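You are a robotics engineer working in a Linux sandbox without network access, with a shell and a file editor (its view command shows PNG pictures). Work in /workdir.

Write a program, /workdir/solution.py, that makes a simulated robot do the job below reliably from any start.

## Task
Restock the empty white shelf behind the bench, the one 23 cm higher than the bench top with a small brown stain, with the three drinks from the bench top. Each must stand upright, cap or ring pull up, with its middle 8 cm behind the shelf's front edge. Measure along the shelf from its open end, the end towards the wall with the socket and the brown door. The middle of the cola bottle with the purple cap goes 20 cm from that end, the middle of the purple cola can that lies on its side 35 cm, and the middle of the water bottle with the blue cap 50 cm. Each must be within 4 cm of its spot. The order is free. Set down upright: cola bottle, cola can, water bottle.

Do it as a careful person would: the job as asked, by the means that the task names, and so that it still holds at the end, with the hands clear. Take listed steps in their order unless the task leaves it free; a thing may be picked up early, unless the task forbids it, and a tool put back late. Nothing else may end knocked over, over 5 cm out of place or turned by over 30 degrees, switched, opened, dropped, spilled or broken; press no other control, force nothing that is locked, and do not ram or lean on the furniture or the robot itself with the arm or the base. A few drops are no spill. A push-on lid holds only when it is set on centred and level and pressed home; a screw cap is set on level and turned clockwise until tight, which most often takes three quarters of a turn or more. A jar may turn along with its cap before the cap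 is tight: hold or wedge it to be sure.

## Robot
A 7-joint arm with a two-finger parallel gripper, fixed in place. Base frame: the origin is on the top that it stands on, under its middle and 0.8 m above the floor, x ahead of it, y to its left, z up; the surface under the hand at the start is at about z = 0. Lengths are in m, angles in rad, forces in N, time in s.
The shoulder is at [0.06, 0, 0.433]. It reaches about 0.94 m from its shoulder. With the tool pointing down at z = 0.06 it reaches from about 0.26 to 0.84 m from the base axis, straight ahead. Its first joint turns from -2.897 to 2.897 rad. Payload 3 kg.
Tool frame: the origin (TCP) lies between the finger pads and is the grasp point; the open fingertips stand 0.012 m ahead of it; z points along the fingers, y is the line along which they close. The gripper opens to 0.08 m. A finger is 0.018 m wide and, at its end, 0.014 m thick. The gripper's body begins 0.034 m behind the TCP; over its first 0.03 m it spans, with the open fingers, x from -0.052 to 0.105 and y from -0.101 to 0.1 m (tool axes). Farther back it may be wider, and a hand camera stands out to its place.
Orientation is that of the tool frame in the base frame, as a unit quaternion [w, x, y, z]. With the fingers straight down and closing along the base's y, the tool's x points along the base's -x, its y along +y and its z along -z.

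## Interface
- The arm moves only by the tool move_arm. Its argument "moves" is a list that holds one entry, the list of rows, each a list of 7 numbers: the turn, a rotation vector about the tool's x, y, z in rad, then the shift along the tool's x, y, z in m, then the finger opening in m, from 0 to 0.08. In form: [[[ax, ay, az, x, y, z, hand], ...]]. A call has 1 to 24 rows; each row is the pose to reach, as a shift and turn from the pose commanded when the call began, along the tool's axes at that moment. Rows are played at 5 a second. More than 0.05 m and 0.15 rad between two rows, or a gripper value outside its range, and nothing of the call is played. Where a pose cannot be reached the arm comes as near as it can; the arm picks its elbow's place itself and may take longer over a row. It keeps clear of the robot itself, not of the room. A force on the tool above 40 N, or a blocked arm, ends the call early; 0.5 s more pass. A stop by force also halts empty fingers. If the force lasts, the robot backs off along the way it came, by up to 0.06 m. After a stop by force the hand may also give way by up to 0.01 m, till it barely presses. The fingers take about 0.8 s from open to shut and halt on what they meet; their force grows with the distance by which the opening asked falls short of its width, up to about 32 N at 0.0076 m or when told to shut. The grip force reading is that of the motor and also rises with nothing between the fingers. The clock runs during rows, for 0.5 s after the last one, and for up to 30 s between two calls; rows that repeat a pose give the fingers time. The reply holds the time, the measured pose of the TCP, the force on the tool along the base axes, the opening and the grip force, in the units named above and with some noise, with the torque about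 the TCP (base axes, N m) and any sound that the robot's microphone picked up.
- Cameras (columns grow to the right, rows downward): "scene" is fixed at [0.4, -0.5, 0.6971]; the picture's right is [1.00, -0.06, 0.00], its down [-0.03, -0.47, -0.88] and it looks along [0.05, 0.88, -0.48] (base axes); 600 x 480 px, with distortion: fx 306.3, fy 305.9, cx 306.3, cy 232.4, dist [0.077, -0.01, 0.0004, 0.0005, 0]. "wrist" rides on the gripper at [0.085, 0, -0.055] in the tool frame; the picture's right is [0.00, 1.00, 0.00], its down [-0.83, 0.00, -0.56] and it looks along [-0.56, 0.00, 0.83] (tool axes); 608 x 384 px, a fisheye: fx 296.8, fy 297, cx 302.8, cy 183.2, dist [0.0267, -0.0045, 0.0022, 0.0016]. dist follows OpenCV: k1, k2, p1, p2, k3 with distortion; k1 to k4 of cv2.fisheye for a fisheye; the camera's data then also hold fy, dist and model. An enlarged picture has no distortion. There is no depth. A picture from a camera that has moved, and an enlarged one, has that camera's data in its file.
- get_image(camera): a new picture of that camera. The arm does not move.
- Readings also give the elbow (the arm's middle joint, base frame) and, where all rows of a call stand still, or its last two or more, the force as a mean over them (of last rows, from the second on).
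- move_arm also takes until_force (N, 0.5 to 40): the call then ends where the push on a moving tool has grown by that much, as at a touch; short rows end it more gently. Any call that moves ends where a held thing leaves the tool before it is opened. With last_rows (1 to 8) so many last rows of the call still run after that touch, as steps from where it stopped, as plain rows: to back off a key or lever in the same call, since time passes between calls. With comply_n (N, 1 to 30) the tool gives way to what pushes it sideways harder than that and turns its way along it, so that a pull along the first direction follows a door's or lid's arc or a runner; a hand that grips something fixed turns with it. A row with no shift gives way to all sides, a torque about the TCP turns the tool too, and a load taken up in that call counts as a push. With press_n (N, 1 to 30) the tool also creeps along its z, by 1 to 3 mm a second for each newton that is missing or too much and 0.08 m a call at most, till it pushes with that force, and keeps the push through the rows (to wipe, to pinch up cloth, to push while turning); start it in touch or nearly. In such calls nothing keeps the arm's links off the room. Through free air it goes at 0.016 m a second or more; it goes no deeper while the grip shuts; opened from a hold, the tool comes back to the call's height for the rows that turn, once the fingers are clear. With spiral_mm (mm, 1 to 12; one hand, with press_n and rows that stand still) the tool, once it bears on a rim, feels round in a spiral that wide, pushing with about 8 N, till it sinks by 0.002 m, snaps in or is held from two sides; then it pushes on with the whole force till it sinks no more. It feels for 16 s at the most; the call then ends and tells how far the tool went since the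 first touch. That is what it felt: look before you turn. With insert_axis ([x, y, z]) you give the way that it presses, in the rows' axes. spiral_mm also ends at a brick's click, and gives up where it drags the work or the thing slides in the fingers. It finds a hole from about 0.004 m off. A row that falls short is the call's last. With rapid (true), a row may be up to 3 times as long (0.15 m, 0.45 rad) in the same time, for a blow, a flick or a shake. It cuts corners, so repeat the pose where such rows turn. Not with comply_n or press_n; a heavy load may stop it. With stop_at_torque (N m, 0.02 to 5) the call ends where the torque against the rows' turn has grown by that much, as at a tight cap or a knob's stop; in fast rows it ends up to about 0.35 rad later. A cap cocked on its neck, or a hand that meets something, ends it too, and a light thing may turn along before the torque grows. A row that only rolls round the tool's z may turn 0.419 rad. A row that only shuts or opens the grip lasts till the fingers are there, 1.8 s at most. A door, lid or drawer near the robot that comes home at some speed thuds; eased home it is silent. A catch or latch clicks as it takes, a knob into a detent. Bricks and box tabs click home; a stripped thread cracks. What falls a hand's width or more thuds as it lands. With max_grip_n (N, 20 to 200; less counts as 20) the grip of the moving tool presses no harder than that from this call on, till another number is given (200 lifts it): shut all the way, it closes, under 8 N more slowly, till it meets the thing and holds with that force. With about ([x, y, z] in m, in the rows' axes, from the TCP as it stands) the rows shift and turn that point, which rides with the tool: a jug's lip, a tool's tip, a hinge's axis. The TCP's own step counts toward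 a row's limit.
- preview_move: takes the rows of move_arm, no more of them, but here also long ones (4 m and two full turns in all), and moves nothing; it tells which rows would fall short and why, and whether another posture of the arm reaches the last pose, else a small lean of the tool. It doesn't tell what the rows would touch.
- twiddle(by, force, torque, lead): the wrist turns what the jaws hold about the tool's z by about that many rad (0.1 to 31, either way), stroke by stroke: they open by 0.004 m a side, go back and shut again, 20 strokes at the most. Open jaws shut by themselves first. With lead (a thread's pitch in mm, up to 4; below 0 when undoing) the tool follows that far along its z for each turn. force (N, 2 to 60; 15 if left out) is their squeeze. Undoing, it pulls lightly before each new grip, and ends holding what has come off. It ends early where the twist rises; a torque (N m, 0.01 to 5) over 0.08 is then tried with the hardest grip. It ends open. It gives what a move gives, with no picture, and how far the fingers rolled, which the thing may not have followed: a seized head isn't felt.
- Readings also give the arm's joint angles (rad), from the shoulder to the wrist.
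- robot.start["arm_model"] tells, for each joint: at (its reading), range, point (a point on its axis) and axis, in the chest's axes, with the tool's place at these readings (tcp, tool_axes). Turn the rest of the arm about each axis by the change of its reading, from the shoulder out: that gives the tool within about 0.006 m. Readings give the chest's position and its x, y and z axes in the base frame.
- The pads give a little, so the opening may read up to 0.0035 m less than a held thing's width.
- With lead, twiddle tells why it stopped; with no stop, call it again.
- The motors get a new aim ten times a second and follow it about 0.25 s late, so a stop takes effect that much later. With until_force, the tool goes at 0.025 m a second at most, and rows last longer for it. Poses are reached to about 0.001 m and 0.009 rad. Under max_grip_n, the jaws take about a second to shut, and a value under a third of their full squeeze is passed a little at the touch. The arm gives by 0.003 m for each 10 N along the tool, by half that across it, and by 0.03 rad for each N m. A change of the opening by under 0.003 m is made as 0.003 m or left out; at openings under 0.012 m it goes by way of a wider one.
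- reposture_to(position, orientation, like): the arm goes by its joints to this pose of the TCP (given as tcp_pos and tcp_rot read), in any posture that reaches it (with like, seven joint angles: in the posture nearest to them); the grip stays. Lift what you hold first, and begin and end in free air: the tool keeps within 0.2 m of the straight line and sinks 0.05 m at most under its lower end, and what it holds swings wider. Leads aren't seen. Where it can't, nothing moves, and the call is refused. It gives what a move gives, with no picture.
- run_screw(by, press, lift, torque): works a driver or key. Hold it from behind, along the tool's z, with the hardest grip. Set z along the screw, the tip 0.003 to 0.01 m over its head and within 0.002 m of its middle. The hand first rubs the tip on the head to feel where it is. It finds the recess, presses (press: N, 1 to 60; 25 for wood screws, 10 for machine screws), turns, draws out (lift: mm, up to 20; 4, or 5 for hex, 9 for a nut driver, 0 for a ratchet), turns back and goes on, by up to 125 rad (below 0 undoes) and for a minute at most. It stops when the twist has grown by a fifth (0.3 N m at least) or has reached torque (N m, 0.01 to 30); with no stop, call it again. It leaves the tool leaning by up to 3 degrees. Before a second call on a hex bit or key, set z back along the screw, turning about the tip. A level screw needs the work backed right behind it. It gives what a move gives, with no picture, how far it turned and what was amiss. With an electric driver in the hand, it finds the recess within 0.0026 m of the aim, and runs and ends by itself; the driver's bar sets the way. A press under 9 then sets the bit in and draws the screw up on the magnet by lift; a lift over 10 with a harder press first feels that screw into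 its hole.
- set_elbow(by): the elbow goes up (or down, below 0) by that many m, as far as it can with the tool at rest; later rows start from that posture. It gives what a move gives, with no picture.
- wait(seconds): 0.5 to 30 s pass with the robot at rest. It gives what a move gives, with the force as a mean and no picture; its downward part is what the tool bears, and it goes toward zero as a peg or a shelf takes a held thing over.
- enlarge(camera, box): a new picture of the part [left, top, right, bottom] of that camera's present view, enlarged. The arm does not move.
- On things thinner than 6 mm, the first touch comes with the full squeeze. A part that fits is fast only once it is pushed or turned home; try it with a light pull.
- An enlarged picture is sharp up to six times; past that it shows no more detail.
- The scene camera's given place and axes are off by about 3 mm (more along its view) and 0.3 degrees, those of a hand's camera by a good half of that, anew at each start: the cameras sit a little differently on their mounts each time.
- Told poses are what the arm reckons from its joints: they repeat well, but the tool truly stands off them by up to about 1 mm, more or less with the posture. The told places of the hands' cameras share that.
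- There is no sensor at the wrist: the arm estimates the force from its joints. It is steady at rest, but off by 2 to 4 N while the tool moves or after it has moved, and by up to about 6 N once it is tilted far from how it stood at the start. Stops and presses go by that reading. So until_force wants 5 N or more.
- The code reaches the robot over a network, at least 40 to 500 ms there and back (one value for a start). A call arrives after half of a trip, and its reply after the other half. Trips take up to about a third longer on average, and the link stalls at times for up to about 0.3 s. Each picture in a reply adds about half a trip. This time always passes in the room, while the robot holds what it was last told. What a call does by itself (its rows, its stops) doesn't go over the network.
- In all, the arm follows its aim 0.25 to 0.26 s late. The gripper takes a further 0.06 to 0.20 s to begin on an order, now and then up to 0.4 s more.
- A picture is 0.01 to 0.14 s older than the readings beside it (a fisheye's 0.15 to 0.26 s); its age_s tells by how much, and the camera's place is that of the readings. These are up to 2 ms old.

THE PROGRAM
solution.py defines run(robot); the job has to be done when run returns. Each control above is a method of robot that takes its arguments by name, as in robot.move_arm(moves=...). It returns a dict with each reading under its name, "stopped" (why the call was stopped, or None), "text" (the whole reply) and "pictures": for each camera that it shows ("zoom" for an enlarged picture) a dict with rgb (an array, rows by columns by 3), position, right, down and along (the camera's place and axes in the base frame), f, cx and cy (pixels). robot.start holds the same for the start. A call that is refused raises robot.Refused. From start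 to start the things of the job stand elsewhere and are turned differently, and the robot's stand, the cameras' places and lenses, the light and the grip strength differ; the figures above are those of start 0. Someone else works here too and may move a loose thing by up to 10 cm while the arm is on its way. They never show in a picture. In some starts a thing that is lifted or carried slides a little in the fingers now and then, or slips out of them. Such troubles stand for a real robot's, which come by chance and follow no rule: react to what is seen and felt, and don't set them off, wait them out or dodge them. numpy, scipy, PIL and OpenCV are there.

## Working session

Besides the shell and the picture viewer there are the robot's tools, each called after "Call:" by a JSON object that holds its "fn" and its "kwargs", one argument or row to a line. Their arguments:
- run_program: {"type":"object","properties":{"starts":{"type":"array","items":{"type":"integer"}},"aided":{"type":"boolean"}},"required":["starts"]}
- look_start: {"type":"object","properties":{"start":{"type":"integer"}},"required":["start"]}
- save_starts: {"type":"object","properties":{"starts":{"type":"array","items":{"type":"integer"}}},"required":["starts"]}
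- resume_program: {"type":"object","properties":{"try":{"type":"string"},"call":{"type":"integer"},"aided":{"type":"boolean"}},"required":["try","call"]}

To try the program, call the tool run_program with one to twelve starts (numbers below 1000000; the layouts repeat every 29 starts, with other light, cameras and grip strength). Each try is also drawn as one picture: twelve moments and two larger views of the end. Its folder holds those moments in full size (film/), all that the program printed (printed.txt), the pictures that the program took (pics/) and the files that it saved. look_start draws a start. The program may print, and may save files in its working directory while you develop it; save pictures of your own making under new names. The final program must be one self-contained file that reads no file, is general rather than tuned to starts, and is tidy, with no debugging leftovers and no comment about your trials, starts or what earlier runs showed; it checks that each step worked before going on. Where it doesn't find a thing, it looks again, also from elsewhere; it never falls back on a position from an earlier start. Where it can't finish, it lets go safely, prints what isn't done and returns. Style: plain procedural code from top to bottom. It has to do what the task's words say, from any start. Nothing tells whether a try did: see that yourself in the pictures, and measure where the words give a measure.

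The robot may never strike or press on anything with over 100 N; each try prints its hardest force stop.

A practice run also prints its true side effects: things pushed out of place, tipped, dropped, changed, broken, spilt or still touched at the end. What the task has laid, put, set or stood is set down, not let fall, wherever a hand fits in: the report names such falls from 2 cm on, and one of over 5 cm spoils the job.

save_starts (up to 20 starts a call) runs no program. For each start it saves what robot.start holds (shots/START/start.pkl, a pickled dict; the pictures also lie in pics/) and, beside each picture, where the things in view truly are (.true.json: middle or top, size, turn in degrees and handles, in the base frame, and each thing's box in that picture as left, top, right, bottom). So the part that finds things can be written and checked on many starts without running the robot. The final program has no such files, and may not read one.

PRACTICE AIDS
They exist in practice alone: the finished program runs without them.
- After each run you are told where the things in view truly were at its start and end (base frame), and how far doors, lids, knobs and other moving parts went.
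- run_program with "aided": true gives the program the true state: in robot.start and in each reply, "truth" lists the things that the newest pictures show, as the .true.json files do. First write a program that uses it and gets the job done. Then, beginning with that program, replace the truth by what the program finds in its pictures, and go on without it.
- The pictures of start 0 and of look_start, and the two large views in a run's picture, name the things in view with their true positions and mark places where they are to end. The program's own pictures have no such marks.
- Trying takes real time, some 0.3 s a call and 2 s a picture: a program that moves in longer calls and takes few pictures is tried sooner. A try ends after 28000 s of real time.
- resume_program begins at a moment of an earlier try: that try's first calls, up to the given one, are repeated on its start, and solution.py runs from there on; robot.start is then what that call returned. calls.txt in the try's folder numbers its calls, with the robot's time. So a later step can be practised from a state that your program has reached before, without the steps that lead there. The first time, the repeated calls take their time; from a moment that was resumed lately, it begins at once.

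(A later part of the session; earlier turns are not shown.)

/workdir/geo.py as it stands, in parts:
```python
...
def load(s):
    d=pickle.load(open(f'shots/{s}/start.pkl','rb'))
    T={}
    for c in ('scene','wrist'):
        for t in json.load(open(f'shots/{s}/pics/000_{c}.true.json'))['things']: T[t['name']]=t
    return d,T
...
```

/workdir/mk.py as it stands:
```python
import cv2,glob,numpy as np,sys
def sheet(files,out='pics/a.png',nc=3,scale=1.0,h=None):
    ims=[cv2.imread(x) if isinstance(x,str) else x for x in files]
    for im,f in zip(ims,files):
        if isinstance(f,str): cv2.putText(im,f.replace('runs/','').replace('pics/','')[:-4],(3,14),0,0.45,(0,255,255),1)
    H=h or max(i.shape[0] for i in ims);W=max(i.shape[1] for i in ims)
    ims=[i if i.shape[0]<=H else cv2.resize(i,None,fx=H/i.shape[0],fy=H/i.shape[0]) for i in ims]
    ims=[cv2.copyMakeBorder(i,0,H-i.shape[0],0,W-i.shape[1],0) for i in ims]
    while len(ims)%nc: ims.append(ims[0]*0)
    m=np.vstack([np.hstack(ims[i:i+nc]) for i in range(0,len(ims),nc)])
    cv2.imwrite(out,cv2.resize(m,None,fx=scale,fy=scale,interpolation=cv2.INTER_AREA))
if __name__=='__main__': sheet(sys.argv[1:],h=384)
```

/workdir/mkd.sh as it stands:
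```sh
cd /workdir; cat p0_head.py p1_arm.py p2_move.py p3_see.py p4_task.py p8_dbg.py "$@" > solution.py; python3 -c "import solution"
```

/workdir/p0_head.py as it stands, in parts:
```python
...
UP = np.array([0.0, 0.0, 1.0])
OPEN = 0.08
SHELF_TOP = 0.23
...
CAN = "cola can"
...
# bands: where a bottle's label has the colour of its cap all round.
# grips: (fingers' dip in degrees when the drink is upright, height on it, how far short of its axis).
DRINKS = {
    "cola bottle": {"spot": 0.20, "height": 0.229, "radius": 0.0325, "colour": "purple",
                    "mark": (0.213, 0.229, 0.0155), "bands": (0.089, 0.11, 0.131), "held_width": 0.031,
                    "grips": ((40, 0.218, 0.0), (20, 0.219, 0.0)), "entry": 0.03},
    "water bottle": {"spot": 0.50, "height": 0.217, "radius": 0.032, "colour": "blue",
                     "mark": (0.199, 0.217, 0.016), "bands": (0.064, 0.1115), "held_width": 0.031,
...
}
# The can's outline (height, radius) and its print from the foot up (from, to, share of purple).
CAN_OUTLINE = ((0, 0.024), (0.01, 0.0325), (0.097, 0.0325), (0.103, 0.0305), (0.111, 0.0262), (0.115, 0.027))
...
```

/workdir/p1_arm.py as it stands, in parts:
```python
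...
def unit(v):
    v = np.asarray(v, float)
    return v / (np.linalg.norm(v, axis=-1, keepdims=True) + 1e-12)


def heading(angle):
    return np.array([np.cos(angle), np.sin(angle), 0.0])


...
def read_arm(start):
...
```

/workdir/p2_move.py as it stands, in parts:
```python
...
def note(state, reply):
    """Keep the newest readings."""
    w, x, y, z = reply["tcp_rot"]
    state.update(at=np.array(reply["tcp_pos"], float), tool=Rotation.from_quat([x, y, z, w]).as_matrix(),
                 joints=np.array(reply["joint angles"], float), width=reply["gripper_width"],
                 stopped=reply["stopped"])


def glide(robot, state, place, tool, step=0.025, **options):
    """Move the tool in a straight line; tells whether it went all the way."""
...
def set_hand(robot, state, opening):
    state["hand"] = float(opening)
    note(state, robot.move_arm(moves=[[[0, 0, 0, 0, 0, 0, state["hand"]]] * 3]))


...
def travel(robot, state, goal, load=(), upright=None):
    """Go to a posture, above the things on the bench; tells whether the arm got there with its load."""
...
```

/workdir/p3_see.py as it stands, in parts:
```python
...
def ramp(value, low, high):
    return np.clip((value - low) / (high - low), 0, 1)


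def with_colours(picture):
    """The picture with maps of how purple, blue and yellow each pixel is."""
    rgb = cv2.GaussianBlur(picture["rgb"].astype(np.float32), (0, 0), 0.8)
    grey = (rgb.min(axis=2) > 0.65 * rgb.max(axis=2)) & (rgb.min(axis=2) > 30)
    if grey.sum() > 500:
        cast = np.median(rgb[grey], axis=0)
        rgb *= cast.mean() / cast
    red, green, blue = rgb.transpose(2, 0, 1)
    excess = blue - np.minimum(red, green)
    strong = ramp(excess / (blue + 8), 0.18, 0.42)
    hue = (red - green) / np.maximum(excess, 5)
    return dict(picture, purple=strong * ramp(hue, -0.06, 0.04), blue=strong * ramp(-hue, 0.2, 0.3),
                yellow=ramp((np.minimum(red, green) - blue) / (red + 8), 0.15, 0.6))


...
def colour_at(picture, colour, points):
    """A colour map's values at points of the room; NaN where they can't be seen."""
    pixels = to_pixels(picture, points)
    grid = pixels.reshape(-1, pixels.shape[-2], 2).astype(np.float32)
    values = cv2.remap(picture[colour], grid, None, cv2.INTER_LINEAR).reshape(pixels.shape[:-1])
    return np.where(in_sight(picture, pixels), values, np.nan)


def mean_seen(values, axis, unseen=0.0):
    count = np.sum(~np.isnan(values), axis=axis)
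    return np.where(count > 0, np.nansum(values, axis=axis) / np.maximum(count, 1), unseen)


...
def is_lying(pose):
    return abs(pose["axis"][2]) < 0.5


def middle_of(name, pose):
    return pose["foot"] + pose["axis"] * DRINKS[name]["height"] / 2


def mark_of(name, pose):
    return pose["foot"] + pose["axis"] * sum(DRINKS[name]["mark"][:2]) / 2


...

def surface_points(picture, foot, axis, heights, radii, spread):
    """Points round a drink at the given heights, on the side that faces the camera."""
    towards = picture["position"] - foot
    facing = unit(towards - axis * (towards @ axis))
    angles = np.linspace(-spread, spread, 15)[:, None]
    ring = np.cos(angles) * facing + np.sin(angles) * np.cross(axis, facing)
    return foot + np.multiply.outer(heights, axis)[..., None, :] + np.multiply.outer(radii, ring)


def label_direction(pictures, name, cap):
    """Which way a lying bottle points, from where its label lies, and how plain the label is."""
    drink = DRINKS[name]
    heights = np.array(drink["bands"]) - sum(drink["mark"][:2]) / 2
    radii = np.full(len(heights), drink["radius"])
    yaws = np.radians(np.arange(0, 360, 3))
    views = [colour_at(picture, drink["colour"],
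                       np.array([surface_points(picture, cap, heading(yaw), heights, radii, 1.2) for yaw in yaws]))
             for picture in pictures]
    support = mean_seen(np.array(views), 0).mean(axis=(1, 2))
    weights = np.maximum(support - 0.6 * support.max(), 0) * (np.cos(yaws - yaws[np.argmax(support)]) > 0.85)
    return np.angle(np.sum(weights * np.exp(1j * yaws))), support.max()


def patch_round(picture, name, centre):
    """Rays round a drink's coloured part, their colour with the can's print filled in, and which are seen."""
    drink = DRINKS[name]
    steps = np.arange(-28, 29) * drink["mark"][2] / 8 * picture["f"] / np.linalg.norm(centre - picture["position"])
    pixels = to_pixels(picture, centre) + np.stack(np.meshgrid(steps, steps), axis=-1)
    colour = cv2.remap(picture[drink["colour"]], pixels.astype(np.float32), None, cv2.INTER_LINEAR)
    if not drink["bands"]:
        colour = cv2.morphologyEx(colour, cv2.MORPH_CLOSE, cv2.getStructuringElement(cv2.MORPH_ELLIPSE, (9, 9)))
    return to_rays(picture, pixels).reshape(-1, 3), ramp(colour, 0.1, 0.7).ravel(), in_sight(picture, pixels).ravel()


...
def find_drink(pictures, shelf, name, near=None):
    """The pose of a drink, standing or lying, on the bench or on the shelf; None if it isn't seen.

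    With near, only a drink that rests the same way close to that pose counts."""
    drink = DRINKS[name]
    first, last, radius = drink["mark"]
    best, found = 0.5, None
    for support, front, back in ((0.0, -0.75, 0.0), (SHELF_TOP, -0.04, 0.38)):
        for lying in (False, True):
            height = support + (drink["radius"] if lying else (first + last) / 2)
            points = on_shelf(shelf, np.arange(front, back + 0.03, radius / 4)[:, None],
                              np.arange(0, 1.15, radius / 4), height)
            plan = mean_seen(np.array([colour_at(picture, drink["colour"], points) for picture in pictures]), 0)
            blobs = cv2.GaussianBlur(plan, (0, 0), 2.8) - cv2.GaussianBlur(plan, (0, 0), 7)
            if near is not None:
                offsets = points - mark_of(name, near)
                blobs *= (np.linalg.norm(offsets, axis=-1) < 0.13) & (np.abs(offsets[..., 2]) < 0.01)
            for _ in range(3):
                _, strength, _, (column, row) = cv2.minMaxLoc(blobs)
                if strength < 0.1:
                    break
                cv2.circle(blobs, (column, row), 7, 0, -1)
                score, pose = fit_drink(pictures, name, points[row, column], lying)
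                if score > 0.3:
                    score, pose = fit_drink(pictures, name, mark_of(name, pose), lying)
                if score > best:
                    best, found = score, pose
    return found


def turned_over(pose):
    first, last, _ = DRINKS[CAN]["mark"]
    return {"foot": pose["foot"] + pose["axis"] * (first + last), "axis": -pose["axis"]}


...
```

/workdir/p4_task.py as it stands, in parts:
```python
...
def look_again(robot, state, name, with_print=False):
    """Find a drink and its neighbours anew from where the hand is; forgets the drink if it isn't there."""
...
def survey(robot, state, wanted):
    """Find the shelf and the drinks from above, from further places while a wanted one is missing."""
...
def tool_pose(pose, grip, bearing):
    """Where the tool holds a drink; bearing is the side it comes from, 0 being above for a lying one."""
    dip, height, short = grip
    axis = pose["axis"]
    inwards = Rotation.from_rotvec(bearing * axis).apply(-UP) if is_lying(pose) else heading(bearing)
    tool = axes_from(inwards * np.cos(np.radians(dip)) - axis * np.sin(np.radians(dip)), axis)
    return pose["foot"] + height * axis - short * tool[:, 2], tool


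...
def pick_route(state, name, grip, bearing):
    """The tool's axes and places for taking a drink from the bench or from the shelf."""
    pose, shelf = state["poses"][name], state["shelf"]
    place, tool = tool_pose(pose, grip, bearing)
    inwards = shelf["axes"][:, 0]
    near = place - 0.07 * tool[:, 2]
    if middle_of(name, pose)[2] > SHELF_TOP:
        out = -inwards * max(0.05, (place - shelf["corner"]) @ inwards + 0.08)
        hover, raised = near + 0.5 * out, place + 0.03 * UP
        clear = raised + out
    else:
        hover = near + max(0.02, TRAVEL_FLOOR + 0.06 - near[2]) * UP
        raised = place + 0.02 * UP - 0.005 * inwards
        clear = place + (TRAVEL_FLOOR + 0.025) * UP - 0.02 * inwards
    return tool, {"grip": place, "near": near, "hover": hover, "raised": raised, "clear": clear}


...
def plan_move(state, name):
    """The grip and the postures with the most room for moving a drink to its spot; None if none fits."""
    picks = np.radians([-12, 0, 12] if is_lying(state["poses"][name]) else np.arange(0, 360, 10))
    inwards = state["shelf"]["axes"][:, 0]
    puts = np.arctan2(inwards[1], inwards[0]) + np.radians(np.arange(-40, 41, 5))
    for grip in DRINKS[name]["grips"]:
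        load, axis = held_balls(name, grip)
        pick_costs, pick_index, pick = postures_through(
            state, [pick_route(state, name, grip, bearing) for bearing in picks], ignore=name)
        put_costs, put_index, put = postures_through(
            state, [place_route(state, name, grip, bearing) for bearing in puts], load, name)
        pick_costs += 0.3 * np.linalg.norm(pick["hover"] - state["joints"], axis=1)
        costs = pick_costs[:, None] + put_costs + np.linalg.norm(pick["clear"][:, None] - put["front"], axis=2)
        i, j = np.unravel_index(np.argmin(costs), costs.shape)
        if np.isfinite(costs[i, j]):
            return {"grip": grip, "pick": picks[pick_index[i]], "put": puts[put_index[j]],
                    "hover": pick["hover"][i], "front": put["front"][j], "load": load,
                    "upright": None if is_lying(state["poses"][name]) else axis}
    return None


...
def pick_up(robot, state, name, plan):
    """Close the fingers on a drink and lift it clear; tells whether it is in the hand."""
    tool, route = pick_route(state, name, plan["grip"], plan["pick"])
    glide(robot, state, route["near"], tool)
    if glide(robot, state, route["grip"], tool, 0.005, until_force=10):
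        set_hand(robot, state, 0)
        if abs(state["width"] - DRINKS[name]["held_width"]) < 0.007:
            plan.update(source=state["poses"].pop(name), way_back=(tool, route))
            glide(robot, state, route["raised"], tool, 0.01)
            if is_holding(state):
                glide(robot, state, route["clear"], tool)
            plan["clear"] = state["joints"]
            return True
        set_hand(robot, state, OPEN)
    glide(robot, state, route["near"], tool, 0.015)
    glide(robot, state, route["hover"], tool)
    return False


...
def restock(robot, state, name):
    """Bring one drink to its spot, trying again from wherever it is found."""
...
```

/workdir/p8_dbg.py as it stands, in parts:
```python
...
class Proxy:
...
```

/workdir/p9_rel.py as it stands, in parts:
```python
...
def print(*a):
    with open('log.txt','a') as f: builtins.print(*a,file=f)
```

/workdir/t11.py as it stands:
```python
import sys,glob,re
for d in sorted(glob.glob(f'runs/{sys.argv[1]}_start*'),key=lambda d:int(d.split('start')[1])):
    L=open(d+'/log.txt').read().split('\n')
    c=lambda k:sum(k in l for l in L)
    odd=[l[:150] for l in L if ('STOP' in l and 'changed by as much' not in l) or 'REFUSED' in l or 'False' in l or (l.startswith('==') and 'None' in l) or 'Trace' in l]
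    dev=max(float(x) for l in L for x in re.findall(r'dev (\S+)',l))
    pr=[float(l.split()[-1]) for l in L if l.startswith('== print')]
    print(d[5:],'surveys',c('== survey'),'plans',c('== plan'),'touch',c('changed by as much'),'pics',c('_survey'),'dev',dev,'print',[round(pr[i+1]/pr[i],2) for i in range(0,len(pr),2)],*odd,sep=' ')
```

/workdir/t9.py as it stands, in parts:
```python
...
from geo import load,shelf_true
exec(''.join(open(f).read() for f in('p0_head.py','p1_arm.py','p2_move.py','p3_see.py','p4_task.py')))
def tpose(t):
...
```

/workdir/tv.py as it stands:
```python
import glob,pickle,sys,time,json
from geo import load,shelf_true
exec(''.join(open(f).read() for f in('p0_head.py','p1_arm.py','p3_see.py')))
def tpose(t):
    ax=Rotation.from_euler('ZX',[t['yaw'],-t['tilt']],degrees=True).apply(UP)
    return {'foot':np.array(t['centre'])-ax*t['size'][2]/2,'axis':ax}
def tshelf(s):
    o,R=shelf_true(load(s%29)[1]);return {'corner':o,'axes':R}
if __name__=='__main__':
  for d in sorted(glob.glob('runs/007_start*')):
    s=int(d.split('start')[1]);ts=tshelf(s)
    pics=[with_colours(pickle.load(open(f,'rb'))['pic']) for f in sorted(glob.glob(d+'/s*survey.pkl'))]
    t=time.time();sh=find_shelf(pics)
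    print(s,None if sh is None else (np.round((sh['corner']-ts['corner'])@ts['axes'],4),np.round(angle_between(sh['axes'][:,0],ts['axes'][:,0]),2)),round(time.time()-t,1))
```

```bash
cd /workdir && python3 t11.py 015 | cut -c1-110; cp p3_see.py p3_old.py; cp p4_task.py p4_old.py; cp p0_head.py p0_old.py; python3 - <<'E'
s=open('p3_see.py').read()
old=s[s.index("def surface_points"):s.index("def patch_round")]
new='''def round_bottle(picture, name, cap, yaws, heights, angles, radius):
    """For each way a lying bottle may point, points round it; angle 0 faces the camera."""
    axes = np.array([heading(yaw) for yaw in yaws])[:, None]
    towards = picture["position"] - cap
    facing = unit(towards - axes * (axes @ towards)[..., None])
    ring = np.cos(angles)[:, None] * facing + np.sin(angles)[:, None] * np.cross(axes, facing)
    lengths = np.array(heights) - sum(DRINKS[name]["mark"][:2]) / 2
    return (cap + lengths[:, None] * axes)[:, :, None] + radius * ring[:, None]


def bottle_direction(pictures, name, cap):
    """Which way a lying bottle points, roughly by its label and finely by its outline, and how plain the label is."""
    bands, radius, colour = (DRINKS[name][key] for key in ("bands", "radius", "colour"))

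    def seen(layer, *where):
        views = [colour_at(picture, layer, round_bottle(picture, name, cap, *where)) for picture in pictures]
        return mean_seen(np.array(views), (0, 2))

    yaws, front = np.radians(np.arange(0, 360, 3)), np.linspace(-1.2, 1.2, 15)
    bare = (bands[0] - 0.03, bands[-1] + 0.03, bands[-1] + 0.05)
    label = np.mean(seen(colour, yaws, bands, front, radius) - seen(colour, yaws, bare, front, 0.7 * radius), axis=1)
    yaws = yaws[np.argmax(label)] + np.radians(np.arange(-25, 26))
    flanks = (yaws, np.arange(0.015, 0.14, 0.003), np.array([-1.45, 1.45]))
    outline = np.maximum(seen("edge", *flanks, radius) - 0.5 * seen("edge", *flanks, radius + 0.008), 0)
    return yaws[np.argmax(outline.prod(axis=1))], label.max()


'''
s=s.replace(old,new).replace("label_direction(","bottle_direction(")
s=s.replace('''"""The picture with maps of how purple, blue and yellow each pixel is."""''','''"""The picture with maps of how purple, blue and yellow each pixel is, and of its edges."""''')
s=s.replace('''    return dict(picture, purple=strong * ramp(hue, -0.06, 0.04), blue=strong * ramp(-hue, 0.2, 0.3),
                yellow=ramp((np.minimum(red, green) - blue) / (red + 8), 0.15, 0.6))''','''    return dict(picture, purple=strong * ramp(hue, -0.06, 0.04), blue=strong * ramp(-hue, 0.2, 0.3),
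                yellow=ramp((np.minimum(red, green) - blue) / (red + 8), 0.15, 0.6),
                edge=ramp(np.hypot(*np.gradient(green)) / (green + 8), 0.01, 0.06))''')
s=s.replace('''    for support, front, back in ((0.0, -0.75, 0.0), (SHELF_TOP, -0.04, 0.38)):''','''    for support, front, back, length in ((0.0, -0.75, 0.0, 1.15), (SHELF_TOP, -0.04, 0.38, 0.85)):''').replace("np.arange(0, 1.15, radius / 4), height)","np.arange(0, length, radius / 4), height)")
open('p3_see.py','w').write(s)
E
cat > t12.py <<'E'
import pickle,glob,sys,re,numpy as np
exec(''.join(open(f).read() for f in 'p0_head.py p1_arm.py p2_move.py p3_see.py p4_task.py'.split()))
for d in sorted(glob.glob(sys.argv[1])):
    fs=sorted(glob.glob(d+'/s*.pkl'),key=lambda f:int(re.search(r'/s(\d+)_',f)[1]));groups=[];cur=[]
    for f in fs:
        if 'survey' in f:
            cur.append(f)
            if len(cur)==7: groups.append(cur);cur=[]
        else:
            cur=[]
            if 'look' in f: groups.append([f])
    out=[]
    for g in groups:
        D=[pickle.load(open(f,'rb')) for f in g]
        T={t['name']:t for x in D for t in x['truth'] or [] if t['name'] in DRINKS}
        ly=[n for n,t in T.items() if n!=CAN and t.get('tilt',0)>60 and t['centre'][2]>0]
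        if not ly or D[-1]['shelf'] is None or (len(g)==1 and D[0]['job']!=ly[0]): continue
        if len(g)>1 and sum(o[0]=='S' for o in out)>=3: continue
        P=[with_colours(x['pic']) for x in D];n=ly[0]
        p=find_drink(P,D[-1]['shelf'],n,None if len(g)>1 else D[0]['poses'].get(n))
        out.append(('S' if len(g)>1 else 'L')+('None' if p is None else f"{np.linalg.norm((middle_of(n,p)-T[n]['centre'])[:2])*1000:.0f}{'' if is_lying(p) else 'up'}"))
    print(d,*out)
E
python3 t12.py 'runs/015_*'
```

```text
015_start320 surveys 13 plans 14 touch 2 pics 91 dev 0.28 print [1.5, 1.39] == look cola bottle False {'water 
015_start321 surveys 3 plans 3 touch 2 pics 57 dev 0.07 print [1.65, 1.4]
015_start322 surveys 5 plans 9 touch 1 pics 35 dev 0.08 print [0.86] == plan cola bottle None 0.5s == plan col
015_start323 surveys 13 plans 14 touch 2 pics 91 dev 0.18 print [1.55, 1.42] == look water bottle False {'cola
015_start324 surveys 13 plans 14 touch 2 pics 91 dev 0.11 print [1.72, 1.41] == look water bottle False {'cola
015_start325 surveys 3 plans 5 touch 4 pics 39 dev 0.26 print [1.6, 1.42, 1.41, 1.46] == plan cola bottle None
runs/015_start320 S159 LNone S159 LNone S139 LNone LNone LNone LNone LNone LNone LNone LNone LNone
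runs/015_start321
runs/015_start322 S69 SNone S92
runs/015_start323 S3 LNone S2 LNone S3 LNone LNone LNone LNone LNone LNone LNone LNone LNone
runs/015_start324 S2 LNone S2 LNone S2 LNone LNone LNone LNone LNone LNone LNone LNone LNone
runs/015_start325 SNone SNone SNone
```

```bash
cd /workdir && cat > t13.py <<'E'
import pickle,glob,sys,re,numpy as np
from mk import sheet
exec(''.join(open(f).read() for f in 'p0_head.py p1_arm.py p2_move.py p3_see.py p4_task.py'.split()))
ims=[]
_f=fit_drink
def fit_drink(P,n,c,l):
    r=_f(P,n,c,l)
    if r[1] is not None and c[2]<0.3: print('  fit',l,round(r[0],2),np.round(mark_of(n,r[1]),3),np.round(r[1]['axis'],2))
    return r
for s,k0 in((320,10),(322,10)):
    D=[pickle.load(open(f'runs/015_start{s}/s{k}_survey.pkl','rb')) for k in range(k0,k0+7)]
    P=[with_colours(x['pic']) for x in D];T={t['name']:t for x in D for t in x['truth']};c=np.array(T['cola bottle']['centre']);print(s,c,T.get('bottle cap',{}).get('centre'))
    find_drink(P,D[0]['shelf'],'cola bottle')
    g=np.arange(-0.18,0.18,0.001);pts=c+np.stack(np.broadcast_arrays(g[None],-g[:,None],0*g[None]),-1)
    for lay in('purple','edge'):
        ims.append(cv2.cvtColor((255*mean_seen(np.array([colour_at(p,lay,pts) for p in P]),0)).astype(np.uint8),8))
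sheet(ims,nc=4,scale=0.8)
E
python3 t13.py
```

```text
320 [0.484 0.418 0.032] None
  fit False 0.0 [0.852 0.327 0.221] [0. 0. 1.]
  fit False 0.0 [0.817 0.259 0.221] [0. 0. 1.]
  fit False 0.0 [0.755 0.72  0.221] [0. 0. 1.]
  fit True 0.74 [0.379 0.41  0.032] [ 0.22 -0.97  0.  ]
  fit True 0.73 [0.379 0.41  0.032] [ 0.21 -0.98  0.  ]
  fit True 0.22 [0.347 0.504 0.032] [-0.47  0.88  0.  ]
  fit True 0.14 [0.358 0.563 0.032] [0.91 0.42 0.  ]
322 [0.305 0.53  0.032] None
  fit False 0.0 [0.416 1.039 0.221] [0. 0. 1.]
  fit False 0.0 [0.884 0.596 0.221] [0. 0. 1.]
  fit False 0.0 [0.336 0.947 0.221] [0. 0. 1.]
  fit True 0.17 [0.343 0.605 0.032] [0.24 0.97 0.  ]
  fit True 0.51 [0.245 0.625 0.032] [-0.93  0.36  0.  ]
  fit True 0.53 [0.246 0.625 0.032] [-0.93  0.36  0.  ]
  fit True 0.15 [0.355 0.662 0.032] [0.88 0.47 0.  ]
```

View /workdir/pics/a.png

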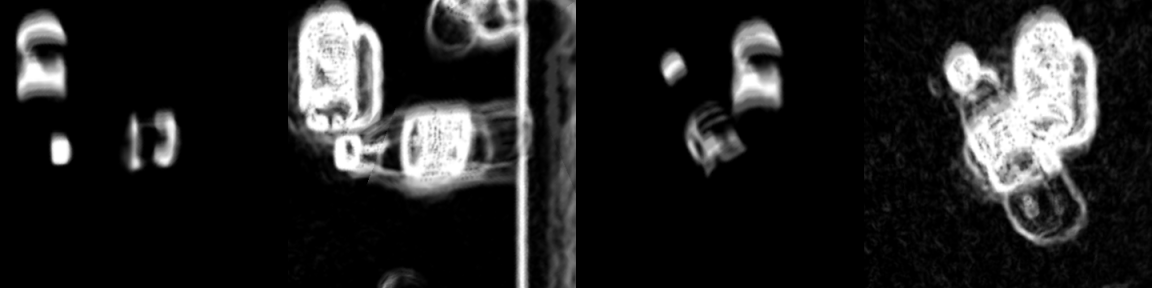

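```bash
cd /workdir && python3 - <<'E'
s=open('p3_see.py').read()
old=s[s.index("def round_bottle"):s.index("def patch_round")]
new='''def round_bottle(picture, name, cap, yaws, heights, angles, radius):
    """For each way a lying bottle may point, points round it; angle 0 faces the camera."""
    axes = np.array([heading(yaw) for yaw in yaws])[:, None]
    towards = picture["position"] - cap
    facing = unit(towards - axes * (axes @ towards)[..., None])
    ring = np.cos(angles)[:, None] * facing + np.sin(angles)[:, None] * np.cross(axes, facing)
    lengths = np.array(heights) - sum(DRINKS[name]["mark"][:2]) / 2
    return (cap + lengths[:, None] * axes)[:, :, None] + radius * ring[:, None]


def bottle_direction(pictures, name, cap):
    """Which way a lying bottle points, from its outline and its label, and how plain these are."""
    drink, yaws = DRINKS[name], np.radians(np.arange(360))

    def seen(layer, *where):
        views = [colour_at(picture, layer, round_bottle(picture, name, cap, yaws, *where)) for picture in pictures]
        return mean_seen(np.array(views), (0, 2))

    label = seen(drink["colour"], drink["bands"], np.linspace(-1.2, 1.2, 15), drink["radius"]).mean(axis=1)
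    flanks = [seen("edge", heights, np.array([-1.45, 1.45]), drink["radius"])
              for heights in np.arange(0.015, 0.135, 0.003).reshape(4, -1)]
    support = ramp(label, 0, 0.05) * np.exp(np.log(np.hstack(flanks) + 0.01).mean(axis=1))
    return yaws[np.argmax(support)], support.max()


'''
s=s.replace(old,new)
open('p3_see.py','w').write(s)
E
python3 t12.py 'runs/015_*' | sed 's/ LNone//g'; python3 t13.py | grep -v False
```

```text
runs/015_start320 S1 S1 S5
runs/015_start321
runs/015_start322 SNone SNone S8
runs/015_start323 S21 S24 S21
runs/015_start324 S2 S2 S2
runs/015_start325 SNone SNone SNone
320 [0.484 0.418 0.032] None
  fit True 0.8 [0.379 0.41  0.032] [-1.   -0.07  0.  ]
  fit True 0.82 [0.379 0.41  0.032] [-1.   -0.07  0.  ]
  fit True 0.2 [0.347 0.504 0.032] [-0.71  0.71  0.  ]
  fit True 0.14 [0.358 0.563 0.032] [-0.33  0.95  0.  ]
322 [0.305 0.53  0.032] None
  fit True 0.17 [0.343 0.605 0.032] [0.33 0.95 0.  ]
  fit True 0.47 [0.245 0.625 0.032] [-0.48  0.87  0.  ]
  fit True 0.47 [0.246 0.625 0.032] [-0.48  0.87  0.  ]
  fit True 0.09 [0.355 0.662 0.032] [0.28 0.96 0.  ]
```

```bash
cd /workdir && python3 - <<'E'
s=open('p3_see.py').read()
old=s[s.index("    label = seen(drink["):s.index("def patch_round")]
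new='''    radius, sides = drink["radius"], np.array([-1.45, 1.45])
    label = seen(drink["colour"], drink["bands"], np.linspace(-1.2, 1.2, 15), radius).mean(axis=1)
    flanks = np.hstack([seen("edge", heights, sides, radius) * (1 - 0.8 * seen("edge", heights, sides, radius + 0.008))
                        for heights in np.arange(0.015, 0.135, 0.003).reshape(4, -1)])
    support = ramp(label, 0, 0.05) * np.exp(np.log(flanks + 0.01).mean(axis=1))
    return yaws[np.argmax(support)], support.max()


'''
s=s.replace(old,new)
open('p3_see.py','w').write(s)

s=open('p0_head.py').read()
old=s[s.index("# grips:"):s.index("# The can's outline")]
new='''# grips: (fingers' dip in degrees when the drink is upright, height on it, how far short of its axis, width).
# entry: how high above its spot a drink is brought in.
DRINKS = {
    "cola bottle": {"spot": 0.20, "height": 0.229, "radius": 0.0325, "colour": "purple", "entry": 0.03,
                    "mark": (0.213, 0.229, 0.0155), "bands": (0.089, 0.11, 0.131),
                    "grips": ((40, 0.218, 0, 0.031), (20, 0.219, 0, 0.031), (0, 0.105, 0.001, 0.064))},
    "water bottle": {"spot": 0.50, "height": 0.217, "radius": 0.032, "colour": "blue", "entry": 0.03,
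                     "mark": (0.199, 0.217, 0.016), "bands": (0.064, 0.1115),
                     "grips": ((40, 0.207, 0, 0.031), (20, 0.208, 0, 0.031), (0, 0.1, 0.001, 0.063))},
    CAN: {"spot": 0.35, "height": 0.115, "radius": 0.033, "colour": "purple", "entry": 0.05,
          "mark": (0.012, 0.112, 0.0315), "bands": (),
          "grips": ((0, 0.062, 0.001, 0.065), (20, 0.095, 0.004, 0.065))},
}
'''
s=s.replace(old,new)
open('p0_head.py','w').write(s)

s=open('p4_task.py').read()
s=s.replace("dip, height, short = grip\n","dip, height, short = grip[:3]\n")
s=s.replace('''    near = place - 0.07 * tool[:, 2]
''','''    mark_in_view = max(0.0, (mark_of(name, pose) - place) @ pose["axis"] - 0.03)
    near = place - 0.07 * tool[:, 2] + mark_in_view * pose["axis"]
''')
s=s.replace('''    picks = np.radians([-12, 0, 12] if is_lying(state["poses"][name]) else np.arange(0, 360, 10))
''','''    lying = is_lying(state["poses"][name])
    picks = np.radians([-12, 0, 12] if lying else np.arange(0, 360, 10))
''')
s=s.replace('''    for grip in DRINKS[name]["grips"]:
''','''    for grip in [grip for grip in DRINKS[name]["grips"] if grip[0] == 0 or not lying]:
''')
s=s.replace('''"upright": None if is_lying(state["poses"][name]) else axis}''','''"upright": None if lying else axis}''')
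s=s.replace('''DRINKS[name]["held_width"]''','''plan["grip"][3]''')
open('p4_task.py','w').write(s)
E
python3 t12.py 'runs/015_*' | sed 's/ LNone//g'; sh mkd.sh p9c.py
```

```text
runs/015_start320 S1 S1 S5
runs/015_start321
runs/015_start322 SNone SNone S8
runs/015_start323 S21 S24 S21
runs/015_start324 S2 S2 S2
runs/015_start325 SNone SNone SNone
```

Call:
{"fn": "run_program", "kwargs": {
  "starts": [320,323,324,326,327],
  "aided": true
}}

```text
start 320: the program ran to its end; ended at 248 s after 181 calls; force stops 0; side effects: water tipped; water was dropped, not set down; picture: runs/019_start320/film.png
truly, at the start (base frame, m): cola bottle middle [0.56, 0.229, 0.113], turned 99.0 degrees; bench rack drinks shelf top [0.812, 0.28, 0.23], turned 0.0 degrees; cola can middle [0.355, 0.507, 0.033], turned 0.0 degrees; water bottle middle [0.52, 0.589, 0.107], turned 104.0 degrees; spray bottle trigger middle [0.535, -0.253, 0.225], turned to -0.0 degrees (shut 0.0, open 20.0); spray bottle middle [0.535, -0.29, 0.135], turned -90.0 degrees
truly, at the end (base frame, m): cola bottle middle [0.704, -0.123, 0.343], turned 83.0 degrees; bench rack drinks shelf top [0.812, 0.28, 0.23], turned 0.0 degrees; cola can middle [0.705, 0.026, 0.288], turned -102.0 degrees; water bottle middle [0.828, 0.326, -0.168], turned -170.0 degrees; spray bottle trigger middle [0.535, -0.253, 0.225], turned to -0.0 degrees (shut 0.0, open 20.0); bottle cap middle [0.703, -0.123, 0.451], turned 83.0 degrees
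truly, parts that move: spray bottle trigger turns from 0 (shut) to 20 (open) degrees: -0 at the start, -0 to -0 on the way, -0 at the end; kitchen scale tare button slides from 0 (shut) to 2 (open) mm: -0 at the start, -0 to -0 on the way, -0 at the end; ring pull turns from 0 (shut) to 100 (open) degrees: -0 at the start, -0 to -0 on the way, -0 at the end
FAULT {'tip': 'water bottle'}
The water bottle slipped out of the fingers.
Not done: the water bottle wasn't found.

start 323: the program ran to its end; ended at 241 s after 182 calls; force stops 0; side effects: water tipped; picture: runs/019_start323/film.png
truly, at the start (base frame, m): cola bottle middle [0.424, 0.082, 0.113], turned 102.0 degrees; bench rack drinks shelf top [0.808, -0.341, 0.23], turned -45.0 degrees; cola can middle [0.645, 0.143, 0.033], turned -45.0 degrees; water bottle middle [0.767, 0.031, 0.107], turned 179.0 degrees; bottle cap middle [0.424, 0.082, 0.221], turned 102.0 degrees
truly, at the end (base frame, m): cola bottle middle [0.441, -0.542, 0.343], turned 118.0 degrees; bench rack drinks shelf top [0.808, -0.341, 0.23], turned -45.0 degrees; cola can middle [0.554, -0.447, 0.288], turned -145.0 degrees; bottle cap middle [0.441, -0.542, 0.451], turned 118.0 degrees; ring pull middle [0.553, -0.446, 0.344], turned to -0.0 degrees (shut 0.0, open 100.0); spray bottle trigger middle [0.235, -0.522, 0.225], turned to -0.0 degrees (shut 0.0, open 20.0)
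truly, parts that move: spray bottle trigger turns from 0 (shut) to 20 (open) degrees: -0 at the start, -0 to -0 on the way, -0 at the end; ring pull turns from 0 (shut) to 100 (open) degrees: -0 at the start, -0 to -0 on the way, -0 at the end; kitchen scale tare button slides from 0 (shut) to 2 (open) mm: -0 at the start, -0 to -0 on the way, -0 at the end
FAULT {'tip': 'water bottle'}
The water bottle slipped out of the fingers.
Not done: the water bottle wasn't found.

start 324: the program ran to its end; ended at 190 s after 123 calls; force stops 0; side effects: none; picture: runs/019_start324/film.png
truly, at the start (base frame, m): cola bottle middle [0.358, 0.188, 0.113], turned -89.0 degrees; bench rack drinks shelf top [0.878, -0.27, 0.23], turned -45.0 degrees; cola can middle [0.716, 0.214, 0.033], turned -45.0 degrees; water bottle middle [0.728, 0.032, 0.107], turned -44.0 degrees; spray bottle trigger middle [0.305, -0.451, 0.225], turned to -0.0 degrees (shut 0.0, open 20.0)
truly, at the end (base frame, m): cola bottle middle [0.517, -0.478, 0.343], turned -72.0 degrees; bench rack drinks shelf top [0.878, -0.27, 0.23], turned -45.0 degrees; cola can middle [0.623, -0.373, 0.288], turned -130.0 degrees; water bottle middle [0.73, -0.268, 0.337], turned -69.0 degrees; bottle cap middle [0.517, -0.478, 0.451], turned -72.0 degrees; ring pull middle [0.622, -0.372, 0.344], turned to -0.0 degrees (shut 0.0, open 100.0); lid middle [0.73, -0.268, 0.44], turned -69.0 degrees; spray bottle trigger middle [0.305, -0.451, 0.225], turned to -0.0 degrees (shut 0.0, open 20.0)
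truly, parts that move: spray bottle trigger turns from 0 (shut) to 20 (open) degrees: -0 at the start, -0 to -0 on the way, -0 at the end; left bench drawer slides from 0 (shut) to 380 (open) mm: 0 at the start, 0 to 0 on the way, 0 at the end; right bench drawer slides from 0 (shut) to 380 (open) mm: 0 at the start, 0 to 0 on the way, 0 at the end; ring pull turns from 0 (shut) to 100 (open) degrees: -0 at the start, -0 to -0 on the way, -0 at the end
FAULT {'tip': 'cola bottle'}
The cola bottle slipped out of the fingers.
Done: the three drinks stand on their spots.

start 326: the program ran to its end; ended at 222 s after 123 calls; force stops 0; side effects: none; picture: runs/019_start326/film.png
truly, at the start (base frame, m): cola bottle middle [0.179, 0.253, 0.113], turned -179.0 degrees; bench rack drinks shelf top [0.812, 0.43, 0.23], turned 0.0 degrees; cola can middle [0.355, 0.657, 0.033], turned 0.0 degrees; water bottle middle [0.46, 0.743, 0.107], turned 21.0 degrees; spray bottle trigger middle [0.535, -0.103, 0.225], turned to -0.0 degrees (shut 0.0, open 20.0)
truly, at the end (base frame, m): cola bottle middle [0.7, 0.027, 0.343], turned -77.0 degrees; bench rack drinks shelf top [0.812, 0.43, 0.23], turned 0.0 degrees; cola can middle [0.702, 0.179, 0.288], turned -86.0 degrees; water bottle middle [0.705, 0.329, 0.337], turned -4.0 degrees; bottle cap middle [0.7, 0.027, 0.451], turned -77.0 degrees; lid middle [0.705, 0.329, 0.44], turned -4.0 degrees; ring pull middle [0.701, 0.179, 0.344], turned to -0.0 degrees (shut 0.0, open 100.0)
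truly, parts that move: spray bottle trigger turns from 0 (shut) to 20 (open) degrees: -0 at the start, -0 to -0 on the way, -0 at the end; kitchen scale tare button slides from 0 (shut) to 2 (open) mm: -0 at the start, -0 to -0 on the way, -0 at the end; ink pad lid turns from 0 (shut) to 180 (open) degrees: 180 at the start, 180 to 180 on the way, 180 at the end; ring pull turns from 0 (shut) to 100 (open) degrees: -0 at the start, -0 to -0 on the way, -0 at the end
FAULT {'tip': 'cola bottle'}
The cola bottle slipped out of the fingers.
Done: the three drinks stand on their spots.

start 327: the program ran to its end; ended at 233 s after 141 calls; force stops 0; side effects: none; picture: runs/019_start327/film.png
truly, at the start (base frame, m): cola bottle middle [0.39, -0.069, 0.113], turned -70.0 degrees; bench rack drinks shelf top [0.808, -0.341, 0.23], turned -45.0 degrees; cola can middle [0.645, 0.143, 0.033], turned -45.0 degrees; water bottle middle [0.742, 0.11, 0.107], turned -28.0 degrees; bottle cap middle [0.39, -0.069, 0.221], turned -70.0 degrees
truly, at the end (base frame, m): cola bottle middle [0.444, -0.546, 0.343], turned 163.0 degrees; bench rack drinks shelf top [0.808, -0.341, 0.23], turned -45.0 degrees; cola can middle [0.549, -0.439, 0.288], turned -137.0 degrees; water bottle middle [0.657, -0.33, 0.337], turned -59.0 degrees; bottle cap middle [0.444, -0.546, 0.451], turned 163.0 degrees; lid middle [0.657, -0.33, 0.44], turned -59.0 degrees; ring pull middle [0.548, -0.438, 0.344], turned to -0.0 degrees (shut 0.0, open 100.0)
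truly, parts that move: kitchen scale tare button slides from 0 (shut) to 2 (open) mm: -0 at the start, -0 to -0 on the way, -0 at the end; ink pad lid turns from 0 (shut) to 180 (open) degrees: 180 at the start, 180 to 180 on the way, 180 at the end; ring pull turns from 0 (shut) to 100 (open) degrees: -0 at the start, -0 to -0 on the way, -0 at the end; spray bottle trigger turns from 0 (shut) to 20 (open) degrees: -0 at the start, -0 to -0 on the way, -0 at the end
FAULT {'tip': 'cola bottle'}
The cola bottle slipped out of the fingers.
Done: the three drinks stand on their spots.
```

```bash
cd /workdir; python3 t11.py 019 | cut -c1-130; python3 t12.py 'runs/019_*'; for s in 320 323 324 326 327; do echo "## $s"; sed -n '/!! tip/,$p' runs/019_start$s/log.txt | grep -E '^== plan|^====|STOP' | sed -E "s/array\(.*//; s/ F \[.*//" | cut -c1-70 | head -7 | tr '\n' ';'; echo; done; python3 - <<'E'
import pickle,glob,re
for s in (320,323):
    seen=[]
    for f in sorted(glob.glob(f'runs/019_start{s}/s*.pkl'),key=lambda f:int(re.search(r'/s(\d+)_',f)[1])):
        for t in pickle.load(open(f,'rb'))['truth'] or []:
            if t['name']=='water bottle' and (not seen or seen[-1][1]!=t['centre']): seen.append((f[-14:-4],t['centre']))
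    print(s,seen[:6])
E
```

```text
019_start320 surveys 3 plans 3 touch 2 pics 57 dev 0.26 print [1.54, 1.36]
019_start323 surveys 3 plans 3 touch 3 pics 57 dev 0.1 print [1.7, 1.5]
019_start324 surveys 3 plans 4 touch 3 pics 21 dev 0.12 print [1.64, 1.47]
019_start326 surveys 3 plans 4 touch 3 pics 21 dev 0.14 print [1.7, 1.46]
019_start327 surveys 4 plans 4 touch 3 pics 28 dev 0.1 print [1.57, 1.4] == look cola bottle False {'water bottle': '[0.741 0.11  
runs/019_start320
runs/019_start323
runs/019_start324 S3 L5 L4
runs/019_start326 S4 L4 L3
runs/019_start327 S3 L3 L5
## 320
==== restock cola can;== plan cola can ((0, 0.062, 0.001, 0.065), 0, -21, ;123 move_arm 181.8 [0.7038, 0.0273, 0.291] w 0.0652;
## 323
==== restock cola can;== plan cola can ((0, 0.062, 0.001, 0.065), 0, -65, ;123 move_arm 175.5 [0.5481, -0.4363, 0.3006] w 0.0651;124 move_arm 176.6 [0.5483, -0.4356, 0.3006] w 0.0651;
## 324
== plan cola bottle ((0, 0.105, 0.001, 0.064), 12, -75, ;62 move_arm 96.1 [0.5167, -0.4756, 0.3297] w 0.0616;==== restock water bottle;== plan water bottle ((40, 0.207, 0, 0.031), 330, -55, ;78 move_arm 125.6 [0.728, -0.2651, 0.4367] w 0.0308;==== restock cola can;== plan cola can ((0, 0.062, 0.001, 0.065), 0, -50, ;
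## 326
== plan cola bottle ((0, 0.105, 0.001, 0.064), 0, -41, ;61 move_arm 110.7 [0.6991, 0.0284, 0.3309] w 0.0612;==== restock water bottle;== plan water bottle ((40, 0.207, 0, 0.031), 20, -6, ;79 move_arm 146.9 [0.7028, 0.3276, 0.4367] w 0.0307;==== restock cola can;== plan cola can ((0, 0.062, 0.001, 0.065), 0, -6, ;
## 327
== plan cola bottle ((0, 0.105, 0.001, 0.064), 0, -35, ;60 move_arm 103.2 [0.4411, -0.5455, 0.3295] w 0.06;==== restock water bottle;== plan water bottle ((40, 0.207, 0, 0.031), 340, -50, ;95 move_arm 160.7 [0.6555, -0.3339, 0.4376] w 0.0314;==== restock cola can;== plan cola can ((0, 0.062, 0.001, 0.065), 0, -55, ;
320 [('s01_survey', [0.52, 0.589, 0.107]), ('s13_survey', [0.828, 0.326, -0.168])]
323 [('s01_survey', [0.767, 0.031, 0.107]), ('s13_survey', [0.95, -0.412, -0.168])]
```

View /workdir/runs/019_start327/film.png

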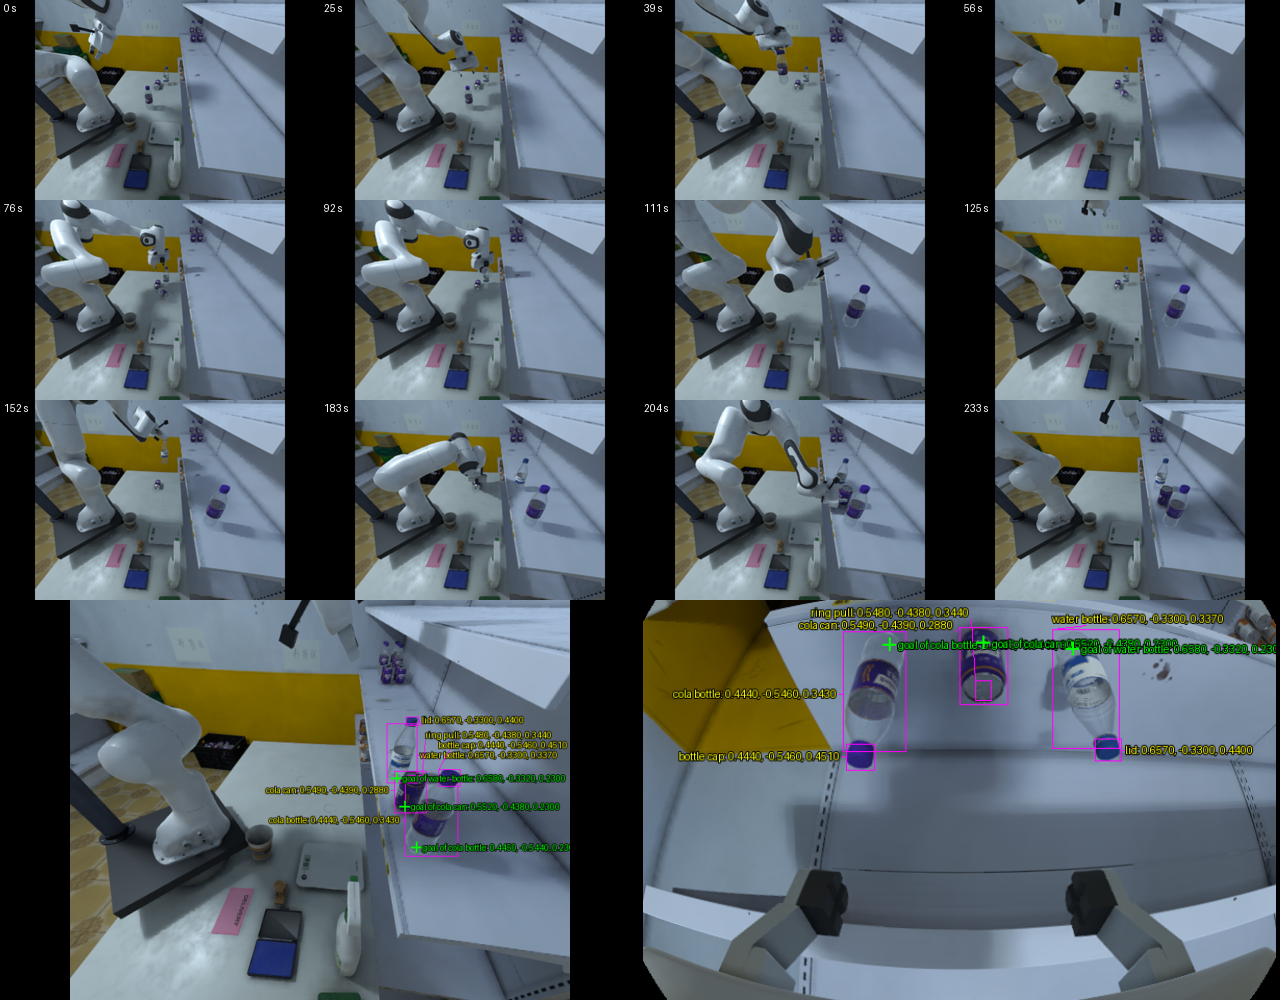

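```bash
cd /workdir && sed -i 's/(0, 0.105, 0.001, 0.064)/(0, 0.105, 0.001, 0.062)/; s/(0, 0.1, 0.001, 0.063)/(0, 0.1, 0.001, 0.062)/' p0_head.py && cat > p9e.py <<'E'

# practice: roll the can step by step and look at it from both ends
def run(robot):
    open('log.txt','w').close();robot=Proxy(robot)
    state = {"arm": read_arm(robot.start), "shelf": None, "poses": {}, "hand": OPEN}
    note(state, robot.start);survey(robot,state,DRINKS)
    for n in sorted(DRINKS,key=lambda n:np.linalg.norm(state['poses'][n]['foot'][:2])):
        if n!=CAN: restock(robot,state,n)
    ax=state['shelf']['axes'][:,1];grip=DRINKS[CAN]['grips'][0]
    for k in range(7):
        for sign in(-1,1):
            p=state['poses'][CAN];state['poses'][CAN]=p if p['axis']@ax*sign>0 else turned_over(p)
            plan=plan_move(state,CAN)
            if plan and travel(robot,state,plan['hover']): look_again(robot,state,CAN,with_print=True)
        p=state['poses'][CAN];p=state['poses'][CAN]=p if p['axis']@ax>0 else turned_over(p)
        for j in range(2 if k<6 else 0):
            a,ta=tool_pose(p,grip,-0.24);b,tb=tool_pose(p,grip,0.24)
            glide(robot,state,a-0.06*ta[:,2],ta);glide(robot,state,a,ta,0.015);set_hand(robot,state,0)
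            glide(robot,state,a+0.01*UP,ta);glide(robot,state,b+0.01*UP,tb);glide(robot,state,b,tb,0.005);set_hand(robot,state,OPEN)
            glide(robot,state,b-0.06*tb[:,2],tb)
        glide(robot,state,state['at']*[1,1,0]+0.29*UP,state['tool'])
E
sh mkd.sh p9e.py; cat t10.py
```

```text
from tv import *
import collections
R=collections.defaultdict(list)
for d in sorted(sum([glob.glob(a) for a in sys.argv[1:]],[])):
    s=int(d.split('start')[1]);ts=tshelf(s);last=None
    for f in sorted(glob.glob(d+'/s*.pkl')):
        D=pickle.load(open(f,'rb'));T={t['name']:t for t in D['truth']}
        if CAN not in T or 'held' in f or ('survey' not in f and D['job']!=CAN): continue
        p=with_colours(D['pic']);tp=tpose(T[CAN])
        if not in_sight(p,to_pixels(p,mark_of(CAN,tp))): continue
        if 'zoom' in f: pose=last
        else: pose=last=find_drink([p],ts,CAN,tp)
        if pose is None: continue
        if pose['axis']@tp['axis']<0: pose=turned_over(pose)
        t0=time.time();a,b=print_misfit(p,pose),print_misfit(p,turned_over(pose))
        R[(f[5:8],f.split('_')[-1],bool(is_lying(tp)),bool(D['tool'][:,0]@tp['axis']>0) or 'survey' in f)].append(b/a)
for k,v in R.items(): print(k,len(v),np.round(np.percentile(v,[0,10,50,100]),2))
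print(time.time()-t0)
```

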